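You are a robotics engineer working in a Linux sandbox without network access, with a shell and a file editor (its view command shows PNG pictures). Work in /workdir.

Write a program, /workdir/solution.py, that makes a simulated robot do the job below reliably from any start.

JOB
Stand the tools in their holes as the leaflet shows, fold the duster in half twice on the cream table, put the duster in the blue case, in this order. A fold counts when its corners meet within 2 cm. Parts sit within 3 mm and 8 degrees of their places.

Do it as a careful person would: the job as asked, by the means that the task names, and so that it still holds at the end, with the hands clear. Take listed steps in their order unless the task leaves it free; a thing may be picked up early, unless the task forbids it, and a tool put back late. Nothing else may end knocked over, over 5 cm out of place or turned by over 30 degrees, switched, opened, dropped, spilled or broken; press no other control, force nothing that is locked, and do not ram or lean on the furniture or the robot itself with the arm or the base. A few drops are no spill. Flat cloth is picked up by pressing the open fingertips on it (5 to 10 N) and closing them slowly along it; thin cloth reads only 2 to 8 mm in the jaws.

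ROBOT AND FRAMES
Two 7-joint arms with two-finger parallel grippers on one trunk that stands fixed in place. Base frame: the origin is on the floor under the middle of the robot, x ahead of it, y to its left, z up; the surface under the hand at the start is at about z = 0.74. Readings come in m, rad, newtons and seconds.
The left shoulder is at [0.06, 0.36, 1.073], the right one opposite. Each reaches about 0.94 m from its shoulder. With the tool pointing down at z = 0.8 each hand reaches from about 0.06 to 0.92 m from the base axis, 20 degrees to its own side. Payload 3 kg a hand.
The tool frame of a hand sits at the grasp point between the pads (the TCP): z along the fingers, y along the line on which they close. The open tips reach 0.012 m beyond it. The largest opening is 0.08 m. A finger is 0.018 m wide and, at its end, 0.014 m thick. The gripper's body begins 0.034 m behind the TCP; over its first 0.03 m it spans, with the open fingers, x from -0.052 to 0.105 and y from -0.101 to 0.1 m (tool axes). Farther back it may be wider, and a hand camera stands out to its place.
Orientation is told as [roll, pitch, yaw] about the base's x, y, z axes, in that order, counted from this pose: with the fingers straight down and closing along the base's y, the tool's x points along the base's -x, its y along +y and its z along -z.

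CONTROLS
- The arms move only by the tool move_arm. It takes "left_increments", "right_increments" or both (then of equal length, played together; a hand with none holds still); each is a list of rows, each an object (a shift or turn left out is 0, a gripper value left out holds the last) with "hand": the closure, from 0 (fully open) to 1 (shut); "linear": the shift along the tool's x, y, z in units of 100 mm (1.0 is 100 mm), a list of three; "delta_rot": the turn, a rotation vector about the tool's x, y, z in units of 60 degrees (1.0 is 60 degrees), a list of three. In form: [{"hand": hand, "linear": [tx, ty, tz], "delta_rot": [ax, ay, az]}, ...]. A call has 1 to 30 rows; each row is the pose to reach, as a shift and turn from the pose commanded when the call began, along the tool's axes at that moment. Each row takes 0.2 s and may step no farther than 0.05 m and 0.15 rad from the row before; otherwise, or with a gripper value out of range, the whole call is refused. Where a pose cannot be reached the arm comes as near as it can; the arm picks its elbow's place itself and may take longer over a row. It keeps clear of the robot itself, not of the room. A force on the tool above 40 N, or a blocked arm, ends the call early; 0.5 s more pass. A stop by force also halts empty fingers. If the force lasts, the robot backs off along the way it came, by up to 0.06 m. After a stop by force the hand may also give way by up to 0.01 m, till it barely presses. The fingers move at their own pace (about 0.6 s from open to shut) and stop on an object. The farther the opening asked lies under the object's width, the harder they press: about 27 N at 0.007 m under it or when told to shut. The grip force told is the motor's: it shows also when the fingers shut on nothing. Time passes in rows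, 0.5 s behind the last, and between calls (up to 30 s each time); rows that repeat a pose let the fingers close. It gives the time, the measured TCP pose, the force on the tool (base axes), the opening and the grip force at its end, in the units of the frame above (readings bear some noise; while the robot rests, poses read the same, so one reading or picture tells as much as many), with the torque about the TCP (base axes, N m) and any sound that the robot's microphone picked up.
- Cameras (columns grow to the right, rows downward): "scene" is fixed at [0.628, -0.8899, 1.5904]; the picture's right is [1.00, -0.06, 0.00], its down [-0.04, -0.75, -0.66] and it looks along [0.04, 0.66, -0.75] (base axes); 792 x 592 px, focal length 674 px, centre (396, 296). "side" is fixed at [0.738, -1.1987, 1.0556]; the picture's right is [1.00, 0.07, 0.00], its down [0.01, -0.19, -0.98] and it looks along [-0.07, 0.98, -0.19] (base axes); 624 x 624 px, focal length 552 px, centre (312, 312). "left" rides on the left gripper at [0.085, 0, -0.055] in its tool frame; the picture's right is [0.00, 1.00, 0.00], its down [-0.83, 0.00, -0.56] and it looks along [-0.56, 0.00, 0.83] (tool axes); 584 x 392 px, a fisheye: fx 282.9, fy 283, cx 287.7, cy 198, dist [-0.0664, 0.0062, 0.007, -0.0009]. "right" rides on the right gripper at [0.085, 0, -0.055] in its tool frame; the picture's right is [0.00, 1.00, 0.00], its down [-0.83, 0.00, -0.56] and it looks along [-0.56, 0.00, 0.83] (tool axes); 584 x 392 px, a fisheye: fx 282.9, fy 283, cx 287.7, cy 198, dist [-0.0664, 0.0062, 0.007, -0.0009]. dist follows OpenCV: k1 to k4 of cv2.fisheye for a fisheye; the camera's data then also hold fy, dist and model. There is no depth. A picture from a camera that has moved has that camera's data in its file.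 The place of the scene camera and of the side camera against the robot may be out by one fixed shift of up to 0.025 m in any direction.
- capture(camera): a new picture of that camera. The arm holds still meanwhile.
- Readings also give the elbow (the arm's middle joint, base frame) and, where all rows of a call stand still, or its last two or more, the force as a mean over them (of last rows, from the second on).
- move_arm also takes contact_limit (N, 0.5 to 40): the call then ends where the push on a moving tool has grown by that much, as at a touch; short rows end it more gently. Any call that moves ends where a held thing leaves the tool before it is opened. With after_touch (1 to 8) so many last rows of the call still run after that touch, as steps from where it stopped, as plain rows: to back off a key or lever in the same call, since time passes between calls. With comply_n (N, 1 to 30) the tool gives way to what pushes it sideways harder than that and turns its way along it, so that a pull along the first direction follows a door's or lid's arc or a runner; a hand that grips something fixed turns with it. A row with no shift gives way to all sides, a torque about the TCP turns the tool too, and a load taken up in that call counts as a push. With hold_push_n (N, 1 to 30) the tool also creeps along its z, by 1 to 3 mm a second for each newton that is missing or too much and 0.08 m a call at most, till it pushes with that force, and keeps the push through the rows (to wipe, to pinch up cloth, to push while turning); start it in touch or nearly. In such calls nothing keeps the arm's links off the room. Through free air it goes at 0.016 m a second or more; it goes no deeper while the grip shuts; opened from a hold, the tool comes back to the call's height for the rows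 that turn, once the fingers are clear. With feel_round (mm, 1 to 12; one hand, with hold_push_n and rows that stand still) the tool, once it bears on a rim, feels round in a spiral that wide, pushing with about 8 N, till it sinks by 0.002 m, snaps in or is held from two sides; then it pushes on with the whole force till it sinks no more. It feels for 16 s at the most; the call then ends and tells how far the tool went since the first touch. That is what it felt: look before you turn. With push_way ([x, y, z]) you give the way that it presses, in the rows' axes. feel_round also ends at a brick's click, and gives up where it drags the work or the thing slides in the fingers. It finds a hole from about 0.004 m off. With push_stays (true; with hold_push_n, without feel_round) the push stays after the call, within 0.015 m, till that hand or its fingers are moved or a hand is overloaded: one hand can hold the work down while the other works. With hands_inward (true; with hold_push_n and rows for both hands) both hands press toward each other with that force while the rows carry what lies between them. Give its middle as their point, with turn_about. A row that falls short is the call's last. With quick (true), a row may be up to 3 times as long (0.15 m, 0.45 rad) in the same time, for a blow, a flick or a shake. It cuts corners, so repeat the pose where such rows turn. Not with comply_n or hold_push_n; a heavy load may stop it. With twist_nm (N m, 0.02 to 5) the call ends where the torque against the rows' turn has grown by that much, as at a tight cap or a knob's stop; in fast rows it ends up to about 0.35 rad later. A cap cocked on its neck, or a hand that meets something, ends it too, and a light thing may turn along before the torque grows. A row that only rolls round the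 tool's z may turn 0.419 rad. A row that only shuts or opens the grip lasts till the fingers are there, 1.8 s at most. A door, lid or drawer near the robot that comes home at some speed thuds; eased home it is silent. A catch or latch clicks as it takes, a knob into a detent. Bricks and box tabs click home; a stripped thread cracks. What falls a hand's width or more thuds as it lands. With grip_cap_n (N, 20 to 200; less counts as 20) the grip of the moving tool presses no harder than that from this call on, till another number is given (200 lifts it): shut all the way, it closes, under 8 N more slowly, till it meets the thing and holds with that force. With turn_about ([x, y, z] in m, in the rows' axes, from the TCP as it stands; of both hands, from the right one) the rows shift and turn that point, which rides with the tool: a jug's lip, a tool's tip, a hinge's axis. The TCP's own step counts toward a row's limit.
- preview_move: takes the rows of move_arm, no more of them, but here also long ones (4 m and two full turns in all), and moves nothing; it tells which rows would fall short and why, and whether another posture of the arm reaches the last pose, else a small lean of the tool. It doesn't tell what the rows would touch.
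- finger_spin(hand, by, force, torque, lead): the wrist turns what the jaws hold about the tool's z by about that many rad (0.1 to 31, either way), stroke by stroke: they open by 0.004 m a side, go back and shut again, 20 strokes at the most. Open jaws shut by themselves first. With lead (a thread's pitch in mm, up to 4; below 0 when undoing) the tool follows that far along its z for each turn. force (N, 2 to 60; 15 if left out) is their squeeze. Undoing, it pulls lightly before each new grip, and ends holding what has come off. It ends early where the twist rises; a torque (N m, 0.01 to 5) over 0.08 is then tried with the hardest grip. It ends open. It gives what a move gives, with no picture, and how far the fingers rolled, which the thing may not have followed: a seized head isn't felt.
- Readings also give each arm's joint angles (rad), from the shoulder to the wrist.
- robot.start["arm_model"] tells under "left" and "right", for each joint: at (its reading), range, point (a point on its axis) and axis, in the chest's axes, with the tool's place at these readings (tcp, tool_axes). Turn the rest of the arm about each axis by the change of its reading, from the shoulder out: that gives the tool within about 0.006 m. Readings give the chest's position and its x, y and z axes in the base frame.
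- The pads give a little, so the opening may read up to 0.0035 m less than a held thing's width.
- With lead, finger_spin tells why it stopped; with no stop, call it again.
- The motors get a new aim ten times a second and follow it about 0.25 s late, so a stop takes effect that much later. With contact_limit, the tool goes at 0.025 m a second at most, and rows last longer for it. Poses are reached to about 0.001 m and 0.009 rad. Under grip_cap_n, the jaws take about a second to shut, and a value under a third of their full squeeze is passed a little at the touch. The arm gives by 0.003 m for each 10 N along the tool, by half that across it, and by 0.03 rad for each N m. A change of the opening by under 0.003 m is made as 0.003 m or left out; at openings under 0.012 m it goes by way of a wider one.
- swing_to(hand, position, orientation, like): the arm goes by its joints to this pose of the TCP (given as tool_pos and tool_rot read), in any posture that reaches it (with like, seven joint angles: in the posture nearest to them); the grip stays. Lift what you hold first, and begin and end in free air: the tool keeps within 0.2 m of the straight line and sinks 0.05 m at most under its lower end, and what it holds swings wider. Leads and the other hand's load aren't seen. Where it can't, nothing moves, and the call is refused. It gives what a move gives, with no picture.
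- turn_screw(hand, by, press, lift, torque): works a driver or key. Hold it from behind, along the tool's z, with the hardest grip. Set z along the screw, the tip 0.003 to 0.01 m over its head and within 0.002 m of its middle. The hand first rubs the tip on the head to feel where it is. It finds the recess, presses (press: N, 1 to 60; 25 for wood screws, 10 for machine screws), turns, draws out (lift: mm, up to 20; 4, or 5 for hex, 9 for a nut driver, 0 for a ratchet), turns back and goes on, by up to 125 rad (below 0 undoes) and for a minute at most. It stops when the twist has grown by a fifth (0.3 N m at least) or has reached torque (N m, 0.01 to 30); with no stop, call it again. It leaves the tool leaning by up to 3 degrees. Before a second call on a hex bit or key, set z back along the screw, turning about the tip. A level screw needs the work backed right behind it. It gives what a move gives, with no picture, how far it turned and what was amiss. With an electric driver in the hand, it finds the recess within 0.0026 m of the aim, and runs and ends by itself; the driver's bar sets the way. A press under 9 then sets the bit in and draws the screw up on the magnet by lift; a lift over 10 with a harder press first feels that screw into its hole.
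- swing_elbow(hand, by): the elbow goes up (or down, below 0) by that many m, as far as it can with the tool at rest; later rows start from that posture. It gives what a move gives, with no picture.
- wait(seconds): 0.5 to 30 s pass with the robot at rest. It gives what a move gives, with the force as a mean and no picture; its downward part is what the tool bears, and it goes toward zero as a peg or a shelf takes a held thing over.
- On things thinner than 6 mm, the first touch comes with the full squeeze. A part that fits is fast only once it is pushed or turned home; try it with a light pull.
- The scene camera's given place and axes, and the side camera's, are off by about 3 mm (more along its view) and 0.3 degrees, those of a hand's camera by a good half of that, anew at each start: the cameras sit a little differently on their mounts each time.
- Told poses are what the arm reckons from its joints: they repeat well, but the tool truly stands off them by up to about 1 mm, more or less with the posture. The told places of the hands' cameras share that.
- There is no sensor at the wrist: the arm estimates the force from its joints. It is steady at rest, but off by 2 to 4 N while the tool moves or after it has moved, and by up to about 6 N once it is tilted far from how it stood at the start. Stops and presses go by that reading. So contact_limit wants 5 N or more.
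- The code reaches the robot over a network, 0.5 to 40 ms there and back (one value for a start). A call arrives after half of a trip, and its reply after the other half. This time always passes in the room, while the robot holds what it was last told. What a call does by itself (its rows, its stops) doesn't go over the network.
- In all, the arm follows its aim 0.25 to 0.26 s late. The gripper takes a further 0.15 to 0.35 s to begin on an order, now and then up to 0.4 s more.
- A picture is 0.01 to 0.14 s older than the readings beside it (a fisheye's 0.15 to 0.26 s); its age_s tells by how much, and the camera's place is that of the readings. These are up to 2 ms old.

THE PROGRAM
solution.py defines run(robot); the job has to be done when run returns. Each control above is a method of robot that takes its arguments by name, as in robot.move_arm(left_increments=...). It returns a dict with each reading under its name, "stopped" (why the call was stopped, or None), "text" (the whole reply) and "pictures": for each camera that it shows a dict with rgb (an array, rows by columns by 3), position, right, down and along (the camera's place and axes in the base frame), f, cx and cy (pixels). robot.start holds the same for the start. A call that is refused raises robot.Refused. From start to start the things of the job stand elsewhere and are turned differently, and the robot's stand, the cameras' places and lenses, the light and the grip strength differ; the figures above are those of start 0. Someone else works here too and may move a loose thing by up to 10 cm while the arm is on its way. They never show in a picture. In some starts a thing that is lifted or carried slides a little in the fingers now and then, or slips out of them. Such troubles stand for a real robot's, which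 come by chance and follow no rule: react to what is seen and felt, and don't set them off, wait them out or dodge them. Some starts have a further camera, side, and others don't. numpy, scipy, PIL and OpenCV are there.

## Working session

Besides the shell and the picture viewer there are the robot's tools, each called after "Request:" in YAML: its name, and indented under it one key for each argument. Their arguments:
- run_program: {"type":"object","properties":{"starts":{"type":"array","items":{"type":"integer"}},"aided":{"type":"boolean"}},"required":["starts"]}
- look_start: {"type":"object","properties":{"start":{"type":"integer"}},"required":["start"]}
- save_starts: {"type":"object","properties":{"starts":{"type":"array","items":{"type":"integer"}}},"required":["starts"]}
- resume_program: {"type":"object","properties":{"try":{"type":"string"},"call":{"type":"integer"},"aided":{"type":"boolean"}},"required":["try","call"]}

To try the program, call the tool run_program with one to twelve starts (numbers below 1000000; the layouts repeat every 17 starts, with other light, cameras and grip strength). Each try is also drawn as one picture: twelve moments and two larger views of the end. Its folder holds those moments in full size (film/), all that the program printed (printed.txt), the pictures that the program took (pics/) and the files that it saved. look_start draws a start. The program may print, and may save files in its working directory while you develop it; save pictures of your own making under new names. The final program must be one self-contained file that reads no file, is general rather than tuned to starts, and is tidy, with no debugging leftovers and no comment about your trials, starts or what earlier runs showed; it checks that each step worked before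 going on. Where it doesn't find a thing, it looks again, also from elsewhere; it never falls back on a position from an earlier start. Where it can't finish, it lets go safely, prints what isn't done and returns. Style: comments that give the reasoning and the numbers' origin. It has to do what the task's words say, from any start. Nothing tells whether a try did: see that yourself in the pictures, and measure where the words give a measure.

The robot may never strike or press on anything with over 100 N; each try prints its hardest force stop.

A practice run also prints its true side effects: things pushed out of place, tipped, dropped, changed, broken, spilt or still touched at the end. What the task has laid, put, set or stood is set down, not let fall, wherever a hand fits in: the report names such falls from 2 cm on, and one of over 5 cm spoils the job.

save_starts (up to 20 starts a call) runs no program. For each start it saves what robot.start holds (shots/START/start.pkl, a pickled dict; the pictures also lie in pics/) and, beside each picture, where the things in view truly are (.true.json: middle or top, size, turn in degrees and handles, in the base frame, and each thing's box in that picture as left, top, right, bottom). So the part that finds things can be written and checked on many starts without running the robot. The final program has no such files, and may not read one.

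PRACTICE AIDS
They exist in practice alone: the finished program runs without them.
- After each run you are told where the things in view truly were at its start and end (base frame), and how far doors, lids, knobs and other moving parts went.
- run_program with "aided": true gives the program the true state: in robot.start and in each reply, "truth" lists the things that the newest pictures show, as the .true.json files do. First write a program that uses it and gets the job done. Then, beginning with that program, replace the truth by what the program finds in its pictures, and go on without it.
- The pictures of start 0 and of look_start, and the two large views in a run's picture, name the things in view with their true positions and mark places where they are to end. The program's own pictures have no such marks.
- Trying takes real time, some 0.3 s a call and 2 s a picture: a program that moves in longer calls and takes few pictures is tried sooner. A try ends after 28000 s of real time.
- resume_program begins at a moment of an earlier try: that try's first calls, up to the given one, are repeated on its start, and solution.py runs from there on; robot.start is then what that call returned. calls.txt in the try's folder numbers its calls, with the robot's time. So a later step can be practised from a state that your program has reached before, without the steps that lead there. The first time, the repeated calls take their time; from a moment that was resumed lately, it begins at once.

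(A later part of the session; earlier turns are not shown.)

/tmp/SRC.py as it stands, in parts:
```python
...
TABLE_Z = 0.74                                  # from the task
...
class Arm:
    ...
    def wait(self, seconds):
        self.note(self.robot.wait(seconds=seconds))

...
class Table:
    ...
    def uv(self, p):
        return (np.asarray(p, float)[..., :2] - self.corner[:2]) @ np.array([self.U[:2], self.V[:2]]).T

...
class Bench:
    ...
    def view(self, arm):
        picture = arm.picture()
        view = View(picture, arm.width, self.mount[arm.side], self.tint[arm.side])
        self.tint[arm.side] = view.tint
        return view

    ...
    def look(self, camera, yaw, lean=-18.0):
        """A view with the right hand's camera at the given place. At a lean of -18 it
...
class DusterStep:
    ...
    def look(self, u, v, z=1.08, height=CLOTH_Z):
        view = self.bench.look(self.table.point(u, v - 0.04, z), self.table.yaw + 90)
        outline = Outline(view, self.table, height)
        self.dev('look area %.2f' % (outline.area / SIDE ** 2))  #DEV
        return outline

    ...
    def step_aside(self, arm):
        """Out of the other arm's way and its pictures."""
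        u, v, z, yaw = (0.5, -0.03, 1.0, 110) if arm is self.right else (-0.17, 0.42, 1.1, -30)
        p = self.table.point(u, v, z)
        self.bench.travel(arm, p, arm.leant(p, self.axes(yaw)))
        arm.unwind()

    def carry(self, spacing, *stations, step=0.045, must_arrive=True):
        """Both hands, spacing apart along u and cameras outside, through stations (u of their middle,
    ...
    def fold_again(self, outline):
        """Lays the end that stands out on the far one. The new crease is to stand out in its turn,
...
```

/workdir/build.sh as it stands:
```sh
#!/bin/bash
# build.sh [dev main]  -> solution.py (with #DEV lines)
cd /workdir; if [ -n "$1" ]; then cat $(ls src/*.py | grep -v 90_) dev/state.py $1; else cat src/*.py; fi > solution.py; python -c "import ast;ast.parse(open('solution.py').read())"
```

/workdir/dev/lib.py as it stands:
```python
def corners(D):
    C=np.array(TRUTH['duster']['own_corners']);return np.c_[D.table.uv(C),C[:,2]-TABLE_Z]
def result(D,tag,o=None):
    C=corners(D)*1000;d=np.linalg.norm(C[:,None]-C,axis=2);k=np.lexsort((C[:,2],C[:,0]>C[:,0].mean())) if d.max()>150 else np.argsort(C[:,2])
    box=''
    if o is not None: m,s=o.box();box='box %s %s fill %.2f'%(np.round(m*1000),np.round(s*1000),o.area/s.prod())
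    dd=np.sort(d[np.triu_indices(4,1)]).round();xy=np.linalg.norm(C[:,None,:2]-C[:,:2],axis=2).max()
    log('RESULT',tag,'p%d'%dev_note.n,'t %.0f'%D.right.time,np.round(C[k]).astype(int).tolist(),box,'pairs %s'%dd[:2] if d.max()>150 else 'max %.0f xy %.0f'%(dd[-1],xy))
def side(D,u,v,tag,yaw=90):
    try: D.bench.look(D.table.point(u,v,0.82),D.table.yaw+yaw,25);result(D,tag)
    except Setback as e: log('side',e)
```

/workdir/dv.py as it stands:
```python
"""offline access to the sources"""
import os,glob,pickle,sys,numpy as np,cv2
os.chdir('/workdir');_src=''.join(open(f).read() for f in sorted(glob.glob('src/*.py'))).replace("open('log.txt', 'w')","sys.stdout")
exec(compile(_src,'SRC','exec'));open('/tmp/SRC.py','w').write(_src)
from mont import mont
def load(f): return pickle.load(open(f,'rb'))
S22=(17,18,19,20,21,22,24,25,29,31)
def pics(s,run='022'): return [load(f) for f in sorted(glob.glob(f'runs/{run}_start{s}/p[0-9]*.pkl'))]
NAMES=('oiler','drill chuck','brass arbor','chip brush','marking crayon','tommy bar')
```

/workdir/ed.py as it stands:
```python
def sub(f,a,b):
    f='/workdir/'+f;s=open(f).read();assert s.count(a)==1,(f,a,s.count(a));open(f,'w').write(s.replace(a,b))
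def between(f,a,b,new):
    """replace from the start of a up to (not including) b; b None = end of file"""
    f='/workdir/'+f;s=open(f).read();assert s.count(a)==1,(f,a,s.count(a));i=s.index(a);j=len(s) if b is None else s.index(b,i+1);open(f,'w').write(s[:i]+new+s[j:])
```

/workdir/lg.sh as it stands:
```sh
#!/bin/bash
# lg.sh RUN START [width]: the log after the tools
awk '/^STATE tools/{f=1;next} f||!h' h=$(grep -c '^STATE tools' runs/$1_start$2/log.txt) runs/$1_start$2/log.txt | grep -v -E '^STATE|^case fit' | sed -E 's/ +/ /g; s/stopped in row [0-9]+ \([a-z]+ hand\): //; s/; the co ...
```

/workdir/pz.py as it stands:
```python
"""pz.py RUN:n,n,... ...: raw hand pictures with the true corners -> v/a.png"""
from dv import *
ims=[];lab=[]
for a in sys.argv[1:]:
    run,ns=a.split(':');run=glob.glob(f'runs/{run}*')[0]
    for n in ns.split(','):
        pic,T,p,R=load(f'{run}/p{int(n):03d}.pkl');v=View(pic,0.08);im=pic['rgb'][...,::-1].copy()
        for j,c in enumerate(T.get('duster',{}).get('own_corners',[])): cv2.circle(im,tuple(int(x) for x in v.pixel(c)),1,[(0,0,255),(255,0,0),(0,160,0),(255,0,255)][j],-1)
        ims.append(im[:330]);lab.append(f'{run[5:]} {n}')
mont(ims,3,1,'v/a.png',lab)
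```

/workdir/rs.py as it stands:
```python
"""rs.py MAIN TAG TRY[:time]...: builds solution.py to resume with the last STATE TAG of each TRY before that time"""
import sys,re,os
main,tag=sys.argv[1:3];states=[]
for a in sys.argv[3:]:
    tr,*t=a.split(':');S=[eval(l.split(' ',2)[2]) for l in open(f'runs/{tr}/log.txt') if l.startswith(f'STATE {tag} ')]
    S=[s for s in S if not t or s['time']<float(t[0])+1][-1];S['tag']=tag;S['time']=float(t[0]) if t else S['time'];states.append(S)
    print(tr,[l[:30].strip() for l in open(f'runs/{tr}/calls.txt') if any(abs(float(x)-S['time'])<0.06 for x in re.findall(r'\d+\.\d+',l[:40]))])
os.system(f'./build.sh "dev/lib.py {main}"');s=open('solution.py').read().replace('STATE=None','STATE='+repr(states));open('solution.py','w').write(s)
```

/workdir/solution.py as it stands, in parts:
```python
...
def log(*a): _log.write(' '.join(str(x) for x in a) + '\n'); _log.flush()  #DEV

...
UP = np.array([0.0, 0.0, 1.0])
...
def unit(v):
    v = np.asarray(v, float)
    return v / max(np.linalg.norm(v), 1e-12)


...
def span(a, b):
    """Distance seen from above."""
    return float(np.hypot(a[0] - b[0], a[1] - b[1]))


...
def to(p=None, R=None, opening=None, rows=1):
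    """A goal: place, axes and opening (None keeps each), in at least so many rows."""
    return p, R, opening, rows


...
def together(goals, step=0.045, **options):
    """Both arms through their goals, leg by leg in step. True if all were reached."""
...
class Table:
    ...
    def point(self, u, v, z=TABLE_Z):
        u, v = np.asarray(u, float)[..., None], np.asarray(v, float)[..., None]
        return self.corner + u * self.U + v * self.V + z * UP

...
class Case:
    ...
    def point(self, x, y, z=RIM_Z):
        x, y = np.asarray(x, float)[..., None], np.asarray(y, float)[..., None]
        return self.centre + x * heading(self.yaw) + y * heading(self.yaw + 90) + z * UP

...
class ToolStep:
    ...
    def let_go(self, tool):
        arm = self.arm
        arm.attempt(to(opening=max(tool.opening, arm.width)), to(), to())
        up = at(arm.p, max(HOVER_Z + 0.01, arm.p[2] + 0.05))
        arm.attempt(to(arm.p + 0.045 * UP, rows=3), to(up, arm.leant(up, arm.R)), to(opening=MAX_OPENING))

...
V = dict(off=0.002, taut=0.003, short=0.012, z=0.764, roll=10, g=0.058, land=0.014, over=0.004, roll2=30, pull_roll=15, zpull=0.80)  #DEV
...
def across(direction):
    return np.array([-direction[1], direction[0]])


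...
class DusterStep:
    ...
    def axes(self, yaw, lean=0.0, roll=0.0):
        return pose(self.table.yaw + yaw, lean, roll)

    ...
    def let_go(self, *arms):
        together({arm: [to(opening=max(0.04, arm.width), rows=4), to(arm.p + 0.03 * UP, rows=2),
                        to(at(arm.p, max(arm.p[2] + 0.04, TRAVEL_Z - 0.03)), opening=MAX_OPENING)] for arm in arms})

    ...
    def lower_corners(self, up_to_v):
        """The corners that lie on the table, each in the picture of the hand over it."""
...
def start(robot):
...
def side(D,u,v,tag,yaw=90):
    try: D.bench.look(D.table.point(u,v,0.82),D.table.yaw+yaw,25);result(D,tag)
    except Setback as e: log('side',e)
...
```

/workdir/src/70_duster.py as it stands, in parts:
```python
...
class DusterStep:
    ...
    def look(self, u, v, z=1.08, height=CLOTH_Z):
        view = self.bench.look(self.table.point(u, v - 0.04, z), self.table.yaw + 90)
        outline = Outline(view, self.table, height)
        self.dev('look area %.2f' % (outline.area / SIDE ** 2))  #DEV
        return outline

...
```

View /workdir/v/a.png

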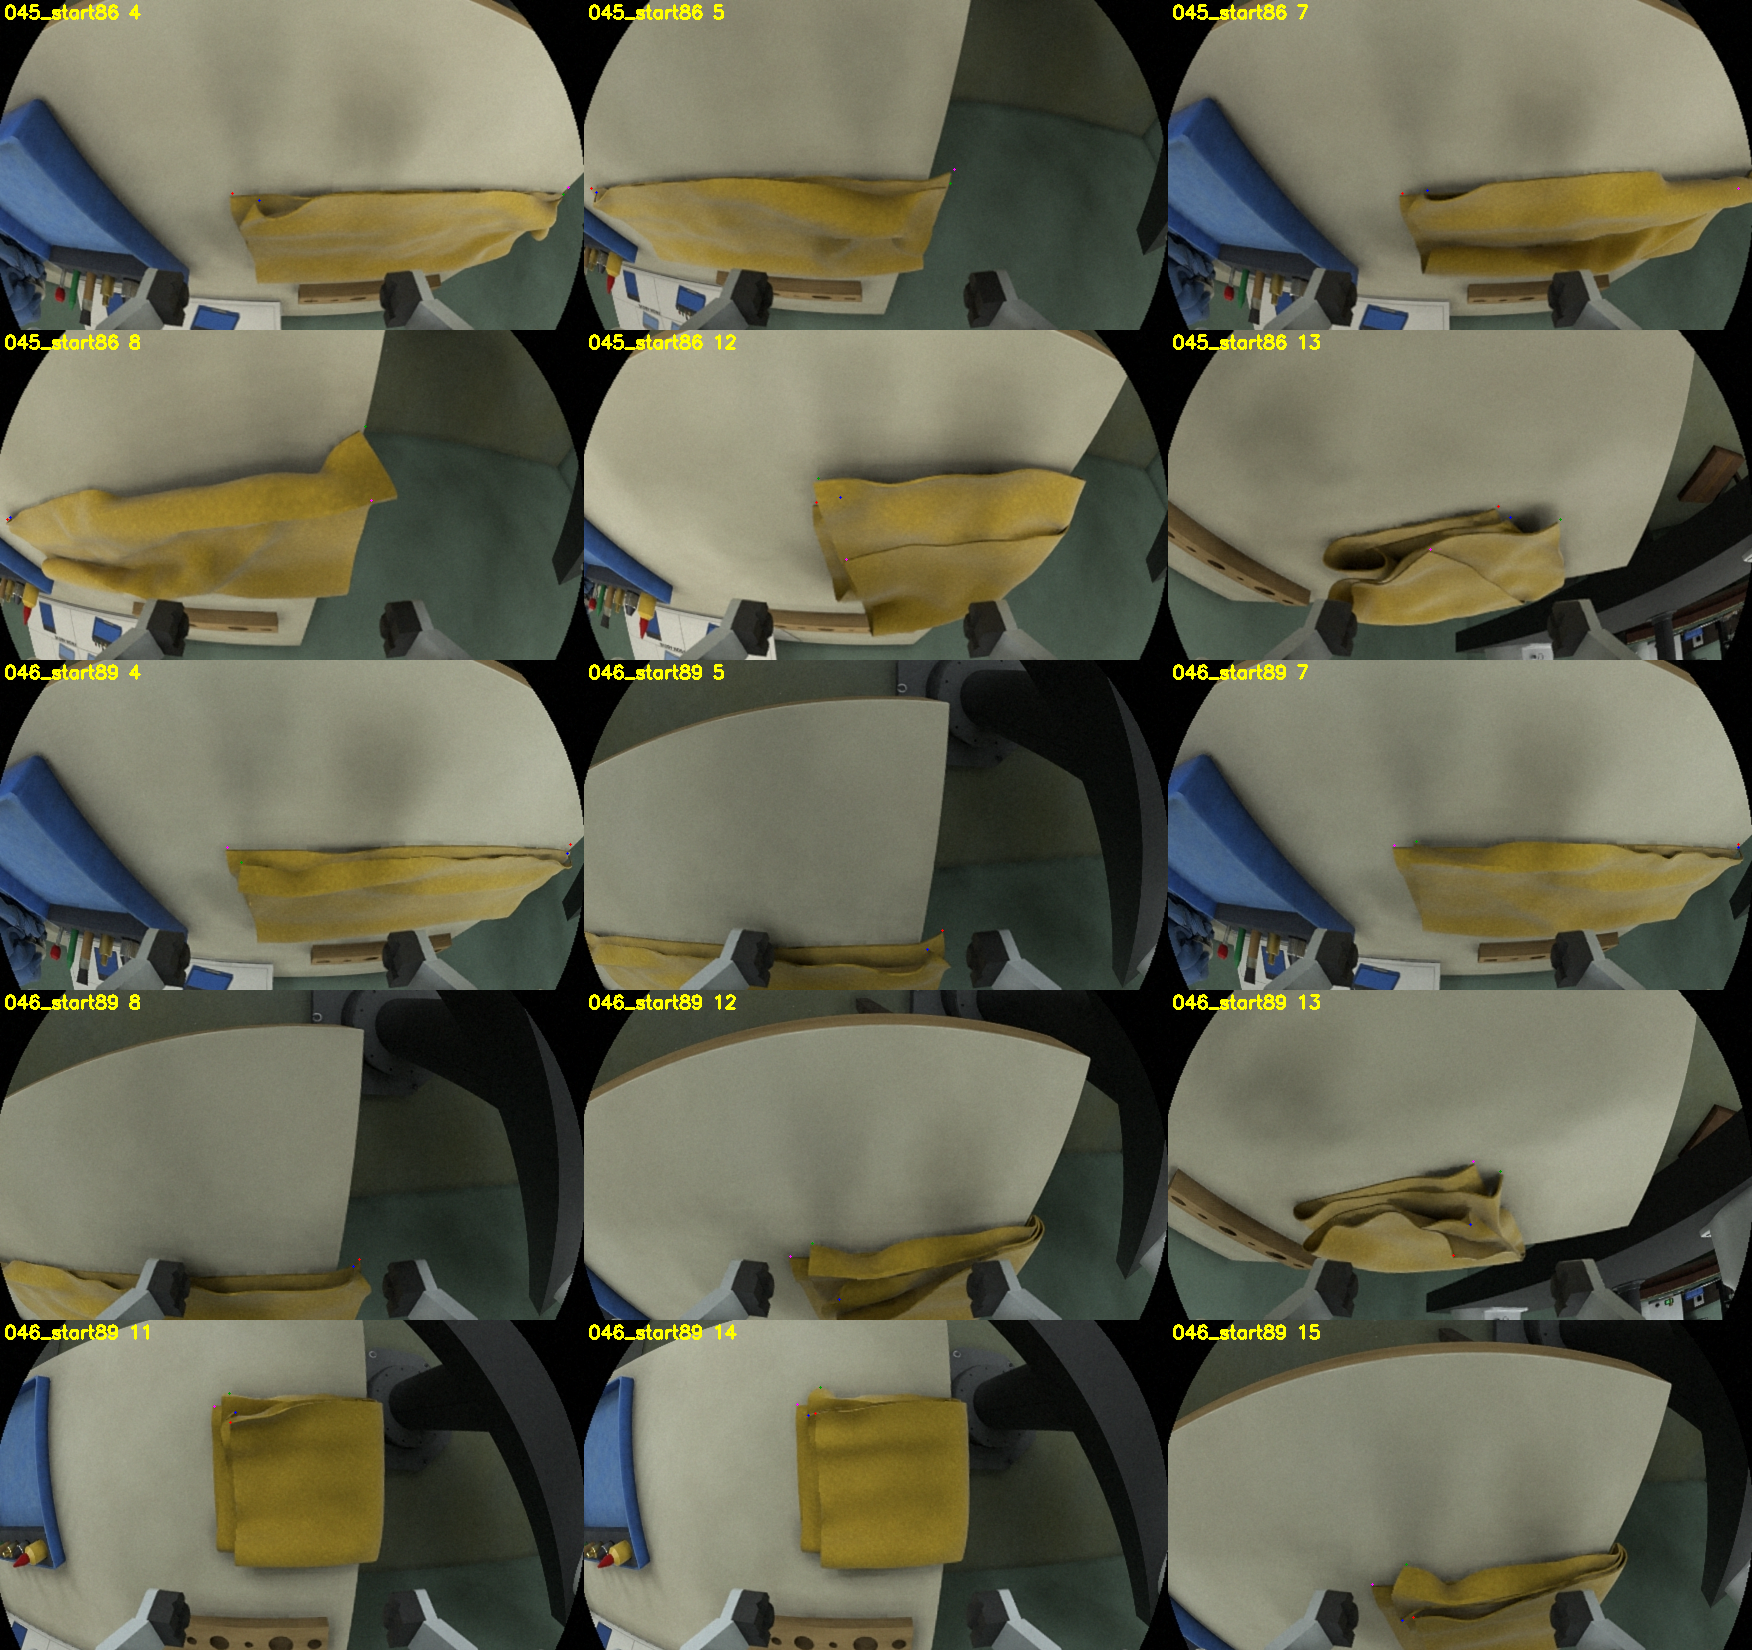

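```bash
cd /workdir; for s in 85 86 88 89 90 92 93 99; do echo "== $s"; ./lg.sh 044 $s 400 | grep -E '^edge|look area' | grep -A1 -E '^edge.* 0.2[6-9]' | grep -v '^--' | sed -E 's/ w 0.*//; s/look area//; s/edge \[.*\] \[.*\] /e /' | paste - - | cut -c1-160; done
```

```text
== 85
e False 0.195	[499 p40]  0.23 [[44, 320, 32], [177, 157, 1], [287, 310, 8], [98, 227, 1]]
e False 0.290	[710 p44]  0.48 [[119, 117, 7], [278, 284, 1], [286, 218, 10], [39, 307, 6]]
e False 0.208	[827 p46]  0.91 [[15, 315, 29], [284, 337, 18], [314, 75, 4], [25, 66, 1]]
e True 0.295	[892 p49]  0.50 [[-24, 110, -3], [271, 95, 1], [266, 99, 15], [-19, 114, 4]]
== 86
e False 0.262	[441 p39]  0.40 [[334, 345, 1], [204, 151, 11], [72, 296, 7], [175, 148, 1]]
e False 0.195	[509 p40]  0.64 [[291, 128, 2], [237, 282, 2], [42, 261, 3], [109, 87, 5]]
e True 0.294	[646 p46]  0.49 [[280, 118, 1], [265, 119, 4], [-11, 124, -1], [-11, 112, -3]]
== 88
e True 0.290	[616 p46]  0.52 [[-14, 93, -3], [282, 111, 1], [276, 109, 14], [-3, 87, 10]]
e False 0.204	[1194 p64]  0.98 [[9, 333, 6], [36, 45, 1], [317, 75, 5], [262, 338, 31]]
e True 0.288	[1281 p69]  0.51 [[-8, 103, -4], [-3, 113, 0], [275, 98, 14], [267, 107, 9]]
== 89
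e False 0.203	[463 p38]  0.53 [[47, 304, 1], [51, 265, 1], [269, 361, 25], [229, 82, 1]]
e False 0.266	[538 p39]  0.44 [[72, 181, 1], [2, 346, 36], [142, 134, 2], [317, 322, 1]]
e True 0.287	[703 p45]  0.51 [[-12, 109, -6], [-3, 112, 1], [274, 119, 8], [282, 112, 1]]
== 90
e False 0.261	[426 p39]  0.24 [[84, 127, 2], [124, 163, 1], [184, 152, 1], [255, 206, 1]]
e False 0.237	[540 p41]  0.71 [[65, 70, 1], [66, 297, 3], [240, 370, 15], [233, 87, 3]]
== 92
e False 0.261	[455 p42]  0.54 [[151, 198, 3], [318, 299, 10], [221, 127, 1], [79, 287, 3]]
e True 0.291	[610 p50]  0.51 [[-12, 87, 4], [266, 113, 5], [276, 108, 1], [-13, 87, -6]]
e False 0.217	[955 p60]  0.57 [[258, 229, 1], [18, 275, 13], [16, 167, 9], [299, 209, 3]]
e True 0.294	[1043 p65]  0.50 [[282, 108, 1], [-8, 108, 8], [-6, 115, 5], [275, 112, 3]]
== 93
e False 0.268	[501 p40]  0.92 [[19, 69, 1], [48, 338, 21], [297, 348, 19], [310, 68, 1]]
e True 0.296	[598 p47]  0.52 [[-10, 95, 3], [-12, 89, -8], [280, 101, 1], [272, 112, 5]]
== 99
e False 0.203	[450 p40]  0.75 [[265, 319, 3], [303, 105, 8], [16, 59, 4], [103, 323, 21]]
e True 0.291	[530 p45]  0.51 [[278, 95, 4], [268, 92, 10], [-14, 125, 9], [-14, 121, -8]]
e True 0.291	[931 p60]  1.03 [[352, 71, 1], [56, 47, 6], [34, 323, 33], [315, 354, 20]]
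e False 0.275	[988 p61]  0.90 [[332, 314, 2], [40, 305, 3], [37, 68, 1], [333, 70, 1]]
e True 0.295	[1085 p68]  0.51 [[279, 111, 1], [-19, 115, -3], [-18, 118, 1], [261, 129, 2]]
e False 0.209	
```

```bash
cd /workdir; cat > dev/m12.py <<'E'
def run(robot):
    V.update(VAR);b,D,tag=start(robot);L,R,tb=D.left,D.right,D.table
    spacing=span(L.p,R.p);near,far=D.lower_corners(0.21);along=unit(far-near);log('VAR',VAR)
    together({arm:[to(tb.point(*((near+far-way*spacing*along)/2+short*across(along)),z),D.axes(90-90*way,5+5*way,roll*way)) for short,z,roll in V['path']] for arm,way in ((L,1),(R,-1))},0.012)
    if V.get('fast'): together({a:[to(opening=0.08),to(),to(a.p+0.08*UP,rows=2)] for a in (L,R)})
    else: D.let_go(L,R)
    side(D,0.36,0.11,'far',170)
E
cat > var.sh <<'E'
#!/bin/bash
# var.sh MAIN 'dict(...)'
cd /workdir; python rs.py $1 room 044_start86:623.1 044_start92:587.3 044_start89:680.4 >/dev/null; echo "VAR=$2" >> solution.py
E
chmod +x var.sh; ./var.sh dev/m12.py 'dict(path=((0.07,0.82,0),(0.032,0.795,10)),fast=1)'
```

```text
(no output)
```

Request:
resume_program:
  try: "044_start86"
  call: 294
  aided: true

```text
start 86: the program ran to its end; ended at 633 s after 9 calls; force stops 0; side effects: none; picture: runs/047_start86/film.png
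truly, at the start (base frame, m): blue case middle [0.568, -0.175, 0.753], turned -147.0 degrees; oiler middle [0.672, 0.031, 0.778], turned 37.0 degrees; drill chuck middle [0.724, -0.018, 0.766], turned 129.0 degrees; brass arbor middle [0.653, 0.096, 0.767], turned 30.0 degrees; chip brush middle [0.583, 0.038, 0.787], turned -45.0 degrees; marking crayon middle [0.677, -0.056, 0.781], turned -45.0 degrees; tommy bar middle [0.631, -0.011, 0.778], turned -45.0 degrees; duster middle [0.742, -0.326, 0.761], its own corners [[0.752, -0.223, 0.741], [0.797, -0.306, 0.741], [0.753, -0.396, 0.789], [0.679, -0.277, 0.75]], 22% lying open; cream table top [0.993, -0.4, 0.74], turned -45.0 degrees; blue case inside top [0.555, -0.155, 0.744], turned -147.0 degrees; tool block middle [0.641, -0.02, 0.749], turned -45.0 degrees
truly, at the end (base frame, m): blue case middle [0.726, -0.377, 0.753], turned -43.0 degrees; oiler middle [0.735, -0.259, 0.784], turned 131.0 degrees; drill chuck middle [0.763, -0.284, 0.772], turned 62.0 degrees; brass arbor middle [0.786, -0.307, 0.773], turned 165.0 degrees; chip brush middle [0.808, -0.327, 0.787], turned 28.0 degrees; marking crayon middle [0.828, -0.346, 0.781], turned 40.0 degrees; tommy bar middle [0.846, -0.364, 0.778], turned 39.0 degrees; duster middle [0.523, -0.131, 0.743], its own corners [[0.581, -0.28, 0.741], [0.582, -0.264, 0.746], [0.373, -0.091, 0.746], [0.37, -0.079, 0.738]], 50% lying open; cream table top [0.993, -0.4, 0.74], turned -45.0 degrees; blue case inside top [0.71, -0.394, 0.744], turned -43.0 degrees; tool block middle [0.641, -0.02, 0.749], turned -45.0 degrees; leaflet middle [0.999, -0.128, 0.873], turned -44.0 degrees
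```

Request:
resume_program:
  try: "044_start89"
  call: 306
  aided: true

```text
start 89: the program ran to its end; ended at 691 s after 9 calls; force stops 0; side effects: none; picture: runs/048_start89/film.png
truly, at the start (base frame, m): blue case middle [0.447, -0.242, 0.753], turned -46.0 degrees; oiler middle [0.524, -0.049, 0.784], turned -44.0 degrees; drill chuck middle [0.635, -0.088, 0.766], turned 68.0 degrees; brass arbor middle [0.616, -0.138, 0.773], turned -44.0 degrees; chip brush middle [0.499, -0.025, 0.787], turned -44.0 degrees; marking crayon middle [0.595, -0.117, 0.781], turned -44.0 degrees; tommy bar middle [0.548, -0.073, 0.778], turned -44.0 degrees; duster middle [0.62, -0.355, 0.755], its own corners [[0.659, -0.246, 0.741], [0.687, -0.33, 0.741], [0.621, -0.457, 0.741], [0.51, -0.356, 0.741]], 33% lying open; cream table top [0.923, -0.47, 0.74], turned -45.0 degrees; blue case inside top [0.43, -0.258, 0.744], turned -46.0 degrees; tool block middle [0.558, -0.082, 0.749], turned -44.0 degrees
truly, at the end (base frame, m): blue case middle [0.654, -0.451, 0.753], turned -44.0 degrees; oiler middle [0.665, -0.333, 0.784], turned -92.0 degrees; drill chuck middle [0.691, -0.357, 0.772], turned -18.0 degrees; brass arbor middle [0.715, -0.381, 0.773], turned -61.0 degrees; chip brush middle [0.736, -0.402, 0.787], turned -12.0 degrees; marking crayon middle [0.756, -0.42, 0.781], turned 10.0 degrees; tommy bar middle [0.775, -0.44, 0.778], turned 65.0 degrees; duster middle [0.449, -0.204, 0.743], its own corners [[0.297, -0.151, 0.736], [0.308, -0.156, 0.744], [0.508, -0.348, 0.749], [0.507, -0.359, 0.741]], 51% lying open; cream table top [0.923, -0.47, 0.74], turned -45.0 degrees; blue case inside top [0.638, -0.468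, 0.744], turned -44.0 degrees; tool block middle [0.558, -0.082, 0.749], turned -44.0 degrees; leaflet middle [0.941, -0.218, 0.873], turned -50.0 degrees
```

```bash
cd /workdir; ./var.sh dev/m12.py 'dict(path=((0.07,0.82,-25),(0.03,0.787,-33)),fast=1)'
```

```text
(no output)
```

Request:
resume_program:
  try: "044_start86"
  call: 294
  aided: true

```text
start 86: the program ran to its end; ended at 634 s after 9 calls; force stops 0; side effects: none; picture: runs/049_start86/film.png
truly, at the start (base frame, m): blue case middle [0.568, -0.175, 0.753], turned -147.0 degrees; oiler middle [0.672, 0.031, 0.778], turned 37.0 degrees; drill chuck middle [0.724, -0.018, 0.766], turned 129.0 degrees; brass arbor middle [0.653, 0.096, 0.767], turned 30.0 degrees; chip brush middle [0.583, 0.038, 0.787], turned -45.0 degrees; marking crayon middle [0.677, -0.056, 0.781], turned -45.0 degrees; tommy bar middle [0.631, -0.011, 0.778], turned -45.0 degrees; duster middle [0.742, -0.326, 0.761], its own corners [[0.752, -0.223, 0.741], [0.797, -0.306, 0.741], [0.753, -0.396, 0.789], [0.679, -0.277, 0.75]], 22% lying open; cream table top [0.993, -0.4, 0.74], turned -45.0 degrees; blue case inside top [0.555, -0.155, 0.744], turned -147.0 degrees; tool block middle [0.641, -0.02, 0.749], turned -45.0 degrees
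truly, at the end (base frame, m): blue case middle [0.726, -0.377, 0.753], turned -43.0 degrees; oiler middle [0.735, -0.259, 0.784], turned 131.0 degrees; drill chuck middle [0.763, -0.284, 0.772], turned 62.0 degrees; brass arbor middle [0.786, -0.307, 0.773], turned 165.0 degrees; chip brush middle [0.808, -0.327, 0.787], turned 28.0 degrees; marking crayon middle [0.828, -0.346, 0.781], turned 40.0 degrees; tommy bar middle [0.846, -0.364, 0.778], turned 39.0 degrees; duster middle [0.518, -0.135, 0.744], its own corners [[0.581, -0.281, 0.741], [0.572, -0.273, 0.747], [0.365, -0.099, 0.748], [0.37, -0.079, 0.739]], 50% lying open; cream table top [0.993, -0.4, 0.74], turned -45.0 degrees; blue case inside top [0.71, -0.394, 0.744], turned -43.0 degrees; tool block middle [0.641, -0.02, 0.749], turned -45.0 degrees; leaflet middle [0.999, -0.128, 0.873], turned -44.0 degrees
```

Request:
resume_program:
  try: "044_start89"
  call: 306
  aided: true

```text
start 89: the program ran to its end; ended at 692 s after 9 calls; force stops 0; side effects: none; picture: runs/050_start89/film.png
truly, at the start (base frame, m): blue case middle [0.447, -0.242, 0.753], turned -46.0 degrees; oiler middle [0.524, -0.049, 0.784], turned -44.0 degrees; drill chuck middle [0.635, -0.088, 0.766], turned 68.0 degrees; brass arbor middle [0.616, -0.138, 0.773], turned -44.0 degrees; chip brush middle [0.499, -0.025, 0.787], turned -44.0 degrees; marking crayon middle [0.595, -0.117, 0.781], turned -44.0 degrees; tommy bar middle [0.548, -0.073, 0.778], turned -44.0 degrees; duster middle [0.62, -0.355, 0.755], its own corners [[0.659, -0.246, 0.741], [0.687, -0.33, 0.741], [0.621, -0.457, 0.741], [0.51, -0.356, 0.741]], 33% lying open; cream table top [0.923, -0.47, 0.74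], turned -45.0 degrees; blue case inside top [0.43, -0.258, 0.744], turned -46.0 degrees; tool block middle [0.558, -0.082, 0.749], turned -44.0 degrees
truly, at the end (base frame, m): blue case middle [0.654, -0.451, 0.753], turned -44.0 degrees; oiler middle [0.665, -0.333, 0.784], turned -92.0 degrees; drill chuck middle [0.691, -0.357, 0.772], turned -18.0 degrees; brass arbor middle [0.715, -0.381, 0.773], turned -61.0 degrees; chip brush middle [0.736, -0.402, 0.787], turned -12.0 degrees; marking crayon middle [0.756, -0.42, 0.781], turned 10.0 degrees; tommy bar middle [0.775, -0.44, 0.778], turned 65.0 degrees; duster middle [0.444, -0.209, 0.744], its own corners [[0.297, -0.151, 0.736], [0.3, -0.164, 0.74], [0.496, -0.358, 0.742], [0.507, -0.358, 0.741]], 49% lying open; cream table top [0.923, -0.47, 0.74], turned -45.0 degrees; blue case inside top [0.638, -0.468, 0.744], turned -44.0 degrees; tool block middle [0.558, -0.082, 0.749], turned -44.0 degrees; leaflet middle [0.941, -0.218, 0.873], turned -50.0 degrees
```

```bash
cd /workdir; grep -hE 'VAR|RESULT|!|side' runs/04[7-9]*/log.txt runs/050*/log.txt | cut -c1-200; python pz.py 047:1,3 048:3 049:3 050:1,3
```

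```text
VAR {'path': ((0.07, 0.82, 0), (0.032, 0.795, 10)), 'fast': 1}
RESULT far p3 t 633 [[-12, 112, -2], [-1, 105, 6], [279, 119, 1], [269, 131, 6]]  pairs [15. 17.]
VAR {'path': ((0.07, 0.82, 0), (0.032, 0.795, 10)), 'fast': 1}
RESULT far p3 t 691 [[-13, 110, -4], [-1, 114, 4], [283, 111, 1], [276, 119, 9]]  pairs [14. 14.]
VAR {'path': ((0.07, 0.82, -25), (0.03, 0.787, -33)), 'fast': 1}
RESULT far p3 t 634 [[-12, 112, -1], [-1, 94, 8], [280, 118, 1], [268, 118, 7]]  pairs [13. 22.]
VAR {'path': ((0.07, 0.82, -25), (0.03, 0.787, -33)), 'fast': 1}
RESULT far p3 t 692 [[-13, 110, -4], [-1, 103, 0], [282, 112, 1], [275, 104, 2]]  pairs [11. 14.]
```

View /workdir/v/a.png

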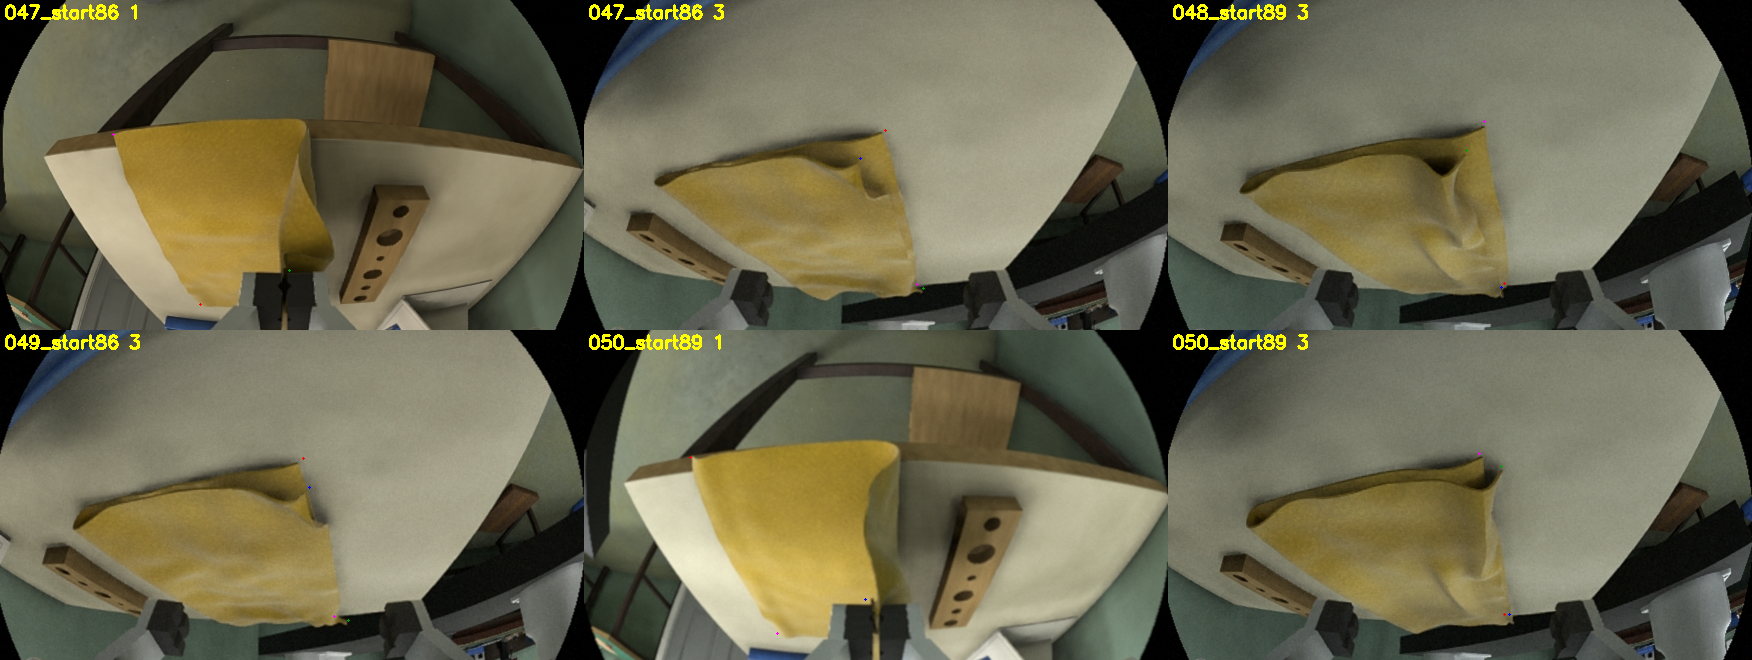

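```bash
cd /workdir; python - <<'E'
from ed import *
sub('dev/m12.py',"log('VAR',VAR)\n","""log('VAR',VAR)
    for k in range(V.get('more',0)):
        spacing+=0.004;D.carry(spacing,(tb.uv((L.p+R.p)/2)[0],0.25,0.865,0));b.view(R);C=corners(D);C=C[C[:,2]>0.05]
        log('stretch %.4f %.4f'%(spacing,span(L.p,R.p)),'hem %.4f'%np.linalg.norm(C[0]-C[1]),'F',(L.force@tb.U).round(1),(R.force@tb.U).round(1),'beyond',((C[C[:,0].argsort()]-[np.r_[tb.uv(a.p),a.p[2]-TABLE_Z] for a in (L,R)])*1000).round().tolist(),L.width,R.width)
""")
E
./var.sh dev/m12.py 'dict(path=((0.07,0.80,-10),(0.024,0.775,-20)),fast=1,more=5)'
```

```text
(no output)
```

Request:
resume_program:
  try: "044_start86"
  call: 294
  aided: true

```text
start 86: the program ran to its end; ended at 644 s after 24 calls; force stops 0; side effects: none; picture: runs/051_start86/film.png
truly, at the start (base frame, m): blue case middle [0.568, -0.175, 0.753], turned -147.0 degrees; oiler middle [0.672, 0.031, 0.778], turned 37.0 degrees; drill chuck middle [0.724, -0.018, 0.766], turned 129.0 degrees; brass arbor middle [0.653, 0.096, 0.767], turned 30.0 degrees; chip brush middle [0.583, 0.038, 0.787], turned -45.0 degrees; marking crayon middle [0.677, -0.056, 0.781], turned -45.0 degrees; tommy bar middle [0.631, -0.011, 0.778], turned -45.0 degrees; duster middle [0.742, -0.326, 0.761], its own corners [[0.752, -0.223, 0.741], [0.797, -0.306, 0.741], [0.753, -0.396, 0.789], [0.679, -0.277, 0.75]], 22% lying open; cream table top [0.993, -0.4, 0.74], turned -45.0 degrees; blue case inside top [0.555, -0.155, 0.744], turned -147.0 degrees; tool block middle [0.641, -0.02, 0.749], turned -45.0 degrees
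truly, at the end (base frame, m): blue case middle [0.726, -0.377, 0.753], turned -43.0 degrees; oiler middle [0.735, -0.259, 0.784], turned 131.0 degrees; drill chuck middle [0.763, -0.284, 0.772], turned 62.0 degrees; brass arbor middle [0.786, -0.307, 0.773], turned 165.0 degrees; chip brush middle [0.808, -0.327, 0.787], turned 28.0 degrees; marking crayon middle [0.828, -0.346, 0.781], turned 40.0 degrees; tommy bar middle [0.846, -0.364, 0.778], turned 39.0 degrees; duster middle [0.518, -0.135, 0.744], its own corners [[0.581, -0.281, 0.741], [0.571, -0.274, 0.746], [0.362, -0.092, 0.748], [0.37, -0.079, 0.739]], 49% lying open; cream table top [0.993, -0.4, 0.74], turned -45.0 degrees; blue case inside top [0.71, -0.394, 0.744], turned -43.0 degrees; tool block middle [0.641, -0.02, 0.749], turned -45.0 degrees; leaflet middle [0.999, -0.128, 0.873], turned -44.0 degrees
```

Request:
resume_program:
  try: "044_start89"
  call: 306
  aided: true

```text
start 89: the program ran to its end; ended at 702 s after 24 calls; force stops 0; side effects: none; picture: runs/052_start89/film.png
truly, at the start (base frame, m): blue case middle [0.447, -0.242, 0.753], turned -46.0 degrees; oiler middle [0.524, -0.049, 0.784], turned -44.0 degrees; drill chuck middle [0.635, -0.088, 0.766], turned 68.0 degrees; brass arbor middle [0.616, -0.138, 0.773], turned -44.0 degrees; chip brush middle [0.499, -0.025, 0.787], turned -44.0 degrees; marking crayon middle [0.595, -0.117, 0.781], turned -44.0 degrees; tommy bar middle [0.548, -0.073, 0.778], turned -44.0 degrees; duster middle [0.62, -0.355, 0.755], its own corners [[0.659, -0.246, 0.741], [0.687, -0.33, 0.741], [0.621, -0.457, 0.741], [0.51, -0.356, 0.741]], 33% lying open; cream table top [0.923, -0.47, 0.74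], turned -45.0 degrees; blue case inside top [0.43, -0.258, 0.744], turned -46.0 degrees; tool block middle [0.558, -0.082, 0.749], turned -44.0 degrees
truly, at the end (base frame, m): blue case middle [0.654, -0.451, 0.753], turned -44.0 degrees; oiler middle [0.665, -0.333, 0.784], turned -92.0 degrees; drill chuck middle [0.691, -0.357, 0.772], turned -18.0 degrees; brass arbor middle [0.715, -0.381, 0.773], turned -61.0 degrees; chip brush middle [0.736, -0.402, 0.787], turned -12.0 degrees; marking crayon middle [0.756, -0.42, 0.781], turned 10.0 degrees; tommy bar middle [0.775, -0.44, 0.778], turned 65.0 degrees; duster middle [0.445, -0.21, 0.743], its own corners [[0.297, -0.151, 0.736], [0.3, -0.165, 0.74], [0.506, -0.36, 0.745], [0.507, -0.358, 0.741]], 49% lying open; cream table top [0.923, -0.47, 0.74], turned -45.0 degrees; blue case inside top [0.638, -0.468, 0.744], turned -44.0 degrees; tool block middle [0.558, -0.082, 0.749], turned -44.0 degrees; leaflet middle [0.941, -0.218, 0.873], turned -50.0 degrees
```

```bash
cd /workdir; grep -hE 'VAR|RESULT|!|side|stretch' runs/05[12]*/log.txt | cut -c1-200; python pz.py 051:2,7,8 052:2,7,8
```

```text
VAR {'path': ((0.07, 0.8, -10), (0.024, 0.775, -20)), 'fast': 1, 'more': 5}
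stretch 0.2778 0.2760 hem 0.2821 F 3.5 -3.5 beyond [[-7.0, -0.0, -13.0], [-1.0, 0.0, -13.0]] 0.0019 0.0019
stretch 0.2818 0.2794 hem 0.2850 F 7.1 -6.2 beyond [[-7.0, -0.0, -13.0], [-2.0, -0.0, -13.0]] 0.0019 0.0019
stretch 0.2858 0.2823 hem 0.2885 F 11.2 -9.6 beyond [[-8.0, 0.0, -13.0], [-1.0, -0.0, -13.0]] 0.0019 0.0019
stretch 0.2898 0.2855 hem 0.2913 F 16.5 -15.9 beyond [[-7.0, -0.0, -13.0], [-1.0, 0.0, -13.0]] 0.0019 0.0019
stretch 0.2938 0.2894 hem 0.2956 F 22.0 -21.6 beyond [[-7.0, -1.0, -13.0], [-1.0, -0.0, -13.0]] 0.0019 0.0019
RESULT far p8 t 644 [[-12, 112, -1], [-8, 97, 8], [280, 118, 1], [268, 116, 6]]  pairs [13. 18.]
VAR {'path': ((0.07, 0.8, -10), (0.024, 0.775, -20)), 'fast': 1, 'more': 5}
stretch 0.2701 0.2695 hem 0.2843 F 1.3 -3.7 beyond [[-3.0, -1.0, -15.0], [11.0, -1.0, -12.0]] 0.0023 0.0028
stretch 0.2741 0.2736 hem 0.2899 F 3.2 -5.3 beyond [[-5.0, -1.0, -15.0], [12.0, -0.0, -12.0]] 0.0023 0.0028
stretch 0.2781 0.2771 hem 0.2927 F 5.2 -6.2 beyond [[-4.0, -1.0, -15.0], [12.0, -1.0, -13.0]] 0.0023 0.0028
stretch 0.2821 0.2808 hem 0.2963 F 6.6 -9.2 beyond [[-4.0, -1.0, -15.0], [12.0, -1.0, -12.0]] 0.0023 0.0028
stretch 0.2861 0.2839 hem 0.2984 F 7.5 -10.3 beyond [[-3.0, -1.0, -15.0], [12.0, -1.0, -12.0]] 0.0023 0.0028
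RESULT far p8 t 702 [[-13, 110, -4], [-1, 102, 0], [282, 112, 1], [283, 109, 5]]  pairs [ 5. 15.]
```

View /workdir/v/a.png

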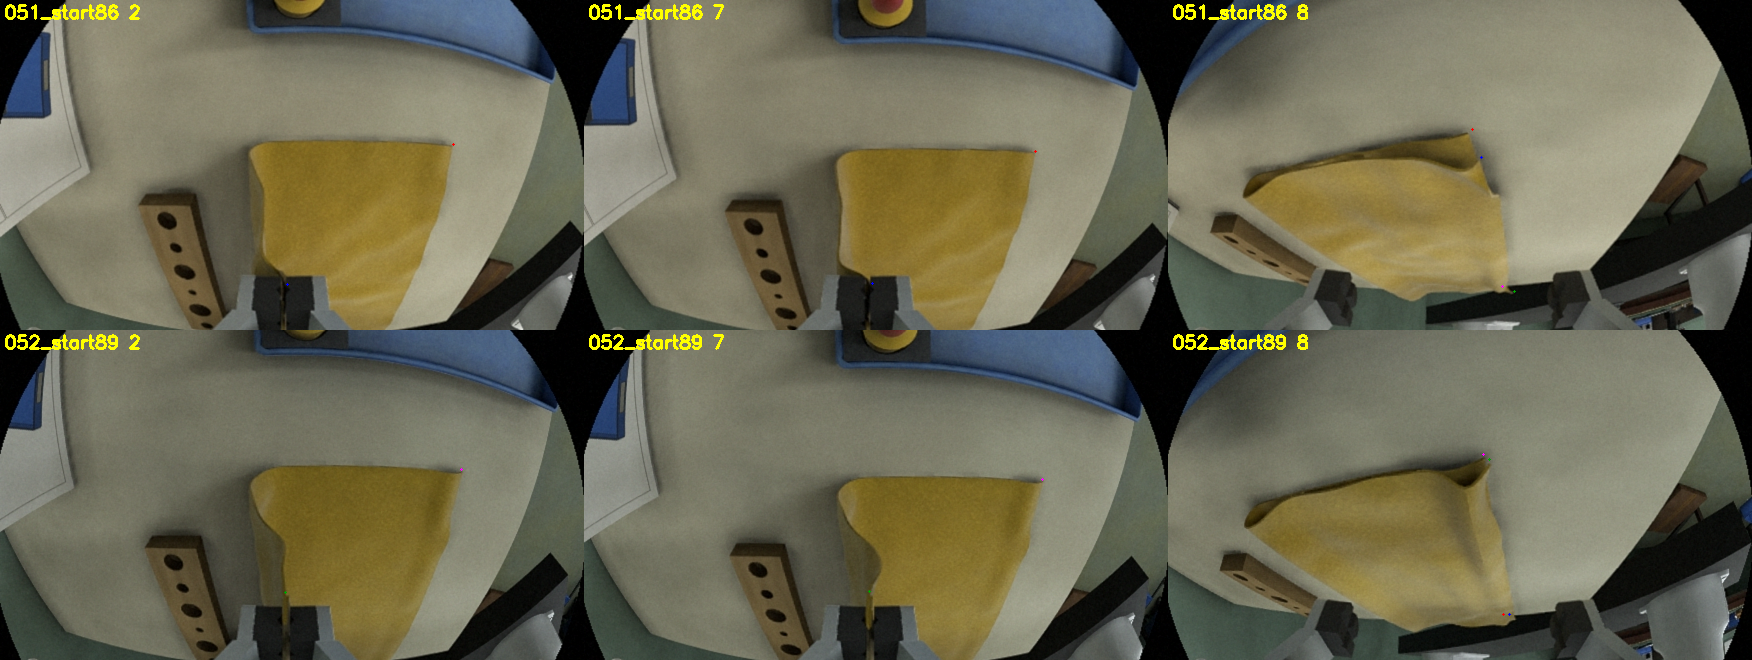

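```bash
cd /workdir; cat > dev/m12.py <<'E'
def run(robot):
    V.update(VAR);b,D,tag=start(robot);L,R,tb=D.left,D.right,D.table
    spacing=span(L.p,R.p)+0.004;near,far=D.lower_corners(0.21);along=unit(far-near);log('VAR',VAR)
    def both(path,step,inset=0,opening=None,**o): return together({arm:[to(tb.point(*((near+far-way*(spacing-2*inset)*along)/2+short*across(along)),z),D.axes(90-90*way,5+5*way,roll*way),opening) for short,z,roll in path] for arm,way in ((L,1),(R,-1))},step,**o)
    both(V['path'],0.012)
    together({a:[to(opening=0.06),to(),to(a.p+0.03*UP,rows=2)] for a in (L,R)});b.view(R);result(D,'released')
    for inset in V['insets']:
        both(((0.008,0.79,0),),0.02,inset,0.0);both(((0.008,0.775,0),(0.008+V['drag'],0.758,0),(0.008+V['drag'],0.7555,0)),0.003,inset);log('F',L.force,R.force,L.p[2],R.p[2]);R.wait(V['hold'])
        both(((0.008+V['drag'],0.79,0),),0.01,inset);b.view(R);result(D,'pressed')
    both(((0.01,0.86,0),),0.04,0,0.08);side(D,0.36,0.11,'far',170);D.step_aside(L)
    o=D.look(0.13,0.18,1.02);result(D,'fold1',o);D.fold_again(o)
    o=D.look(0.07,0.18,0.98,0.748);result(D,'fold2',o);side(D,0.24,0.1,'end',170)
E
./var.sh dev/m12.py 'dict(path=((0.07,0.80,-10),(0.022,0.775,-20)),insets=(0.006,0.03),drag=0.012,hold=2,g=0.045)'
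```

```text
(no output)
```

Request:
resume_program:
  try: "044_start86"
  call: 294
  aided: true

```text
start 86: the program ran to its end; ended at 693 s after 43 calls; force stops 0; side effects: none; picture: runs/053_start86/film.png
truly, at the start (base frame, m): blue case middle [0.568, -0.175, 0.753], turned -147.0 degrees; oiler middle [0.672, 0.031, 0.778], turned 37.0 degrees; drill chuck middle [0.724, -0.018, 0.766], turned 129.0 degrees; brass arbor middle [0.653, 0.096, 0.767], turned 30.0 degrees; chip brush middle [0.583, 0.038, 0.787], turned -45.0 degrees; marking crayon middle [0.677, -0.056, 0.781], turned -45.0 degrees; tommy bar middle [0.631, -0.011, 0.778], turned -45.0 degrees; duster middle [0.742, -0.326, 0.761], its own corners [[0.752, -0.223, 0.741], [0.797, -0.306, 0.741], [0.753, -0.396, 0.789], [0.679, -0.277, 0.75]], 22% lying open; cream table top [0.993, -0.4, 0.74], turned -45.0 degrees; blue case inside top [0.555, -0.155, 0.744], turned -147.0 degrees; tool block middle [0.641, -0.02, 0.749], turned -45.0 degrees
truly, at the end (base frame, m): blue case middle [0.726, -0.377, 0.753], turned -43.0 degrees; oiler middle [0.735, -0.259, 0.784], turned 131.0 degrees; drill chuck middle [0.763, -0.284, 0.772], turned 62.0 degrees; brass arbor middle [0.786, -0.307, 0.773], turned 165.0 degrees; chip brush middle [0.808, -0.327, 0.787], turned 28.0 degrees; marking crayon middle [0.828, -0.346, 0.781], turned 40.0 degrees; tommy bar middle [0.846, -0.364, 0.778], turned 39.0 degrees; duster middle [0.448, -0.093, 0.747], its own corners [[0.445, -0.192, 0.741], [0.436, -0.183, 0.747], [0.423, -0.188, 0.755], [0.442, -0.181, 0.754]], 26% lying open; cream table top [0.993, -0.4, 0.74], turned -45.0 degrees; blue case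 inside top [0.71, -0.394, 0.744], turned -43.0 degrees; tool block middle [0.641, -0.02, 0.749], turned -45.0 degrees
```

Request:
resume_program:
  try: "044_start89"
  call: 306
  aided: true

```text
start 89: the program ran to its end; ended at 758 s after 46 calls; force stops 0; side effects: none; picture: runs/054_start89/film.png
truly, at the start (base frame, m): blue case middle [0.447, -0.242, 0.753], turned -46.0 degrees; oiler middle [0.524, -0.049, 0.784], turned -44.0 degrees; drill chuck middle [0.635, -0.088, 0.766], turned 68.0 degrees; brass arbor middle [0.616, -0.138, 0.773], turned -44.0 degrees; chip brush middle [0.499, -0.025, 0.787], turned -44.0 degrees; marking crayon middle [0.595, -0.117, 0.781], turned -44.0 degrees; tommy bar middle [0.548, -0.073, 0.778], turned -44.0 degrees; duster middle [0.62, -0.355, 0.755], its own corners [[0.659, -0.246, 0.741], [0.687, -0.33, 0.741], [0.621, -0.457, 0.741], [0.51, -0.356, 0.741]], 33% lying open; cream table top [0.923, -0.47, 0.74], turned -45.0 degrees; blue case inside top [0.43, -0.258, 0.744], turned -46.0 degrees; tool block middle [0.558, -0.082, 0.749], turned -44.0 degrees
truly, at the end (base frame, m): blue case middle [0.654, -0.451, 0.753], turned -44.0 degrees; oiler middle [0.665, -0.333, 0.784], turned -92.0 degrees; drill chuck middle [0.691, -0.357, 0.772], turned -18.0 degrees; brass arbor middle [0.715, -0.381, 0.773], turned -61.0 degrees; chip brush middle [0.736, -0.402, 0.787], turned -12.0 degrees; marking crayon middle [0.756, -0.42, 0.781], turned 10.0 degrees; tommy bar middle [0.775, -0.44, 0.778], turned 65.0 degrees; duster middle [0.382, -0.166, 0.745], its own corners [[0.385, -0.252, 0.76], [0.376, -0.252, 0.756], [0.38, -0.266, 0.742], [0.386, -0.265, 0.741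]], 26% lying open; cream table top [0.923, -0.47, 0.74], turned -45.0 degrees; blue case inside top [0.638, -0.468, 0.744], turned -44.0 degrees; tool block middle [0.558, -0.082, 0.749], turned -44.0 degrees
```

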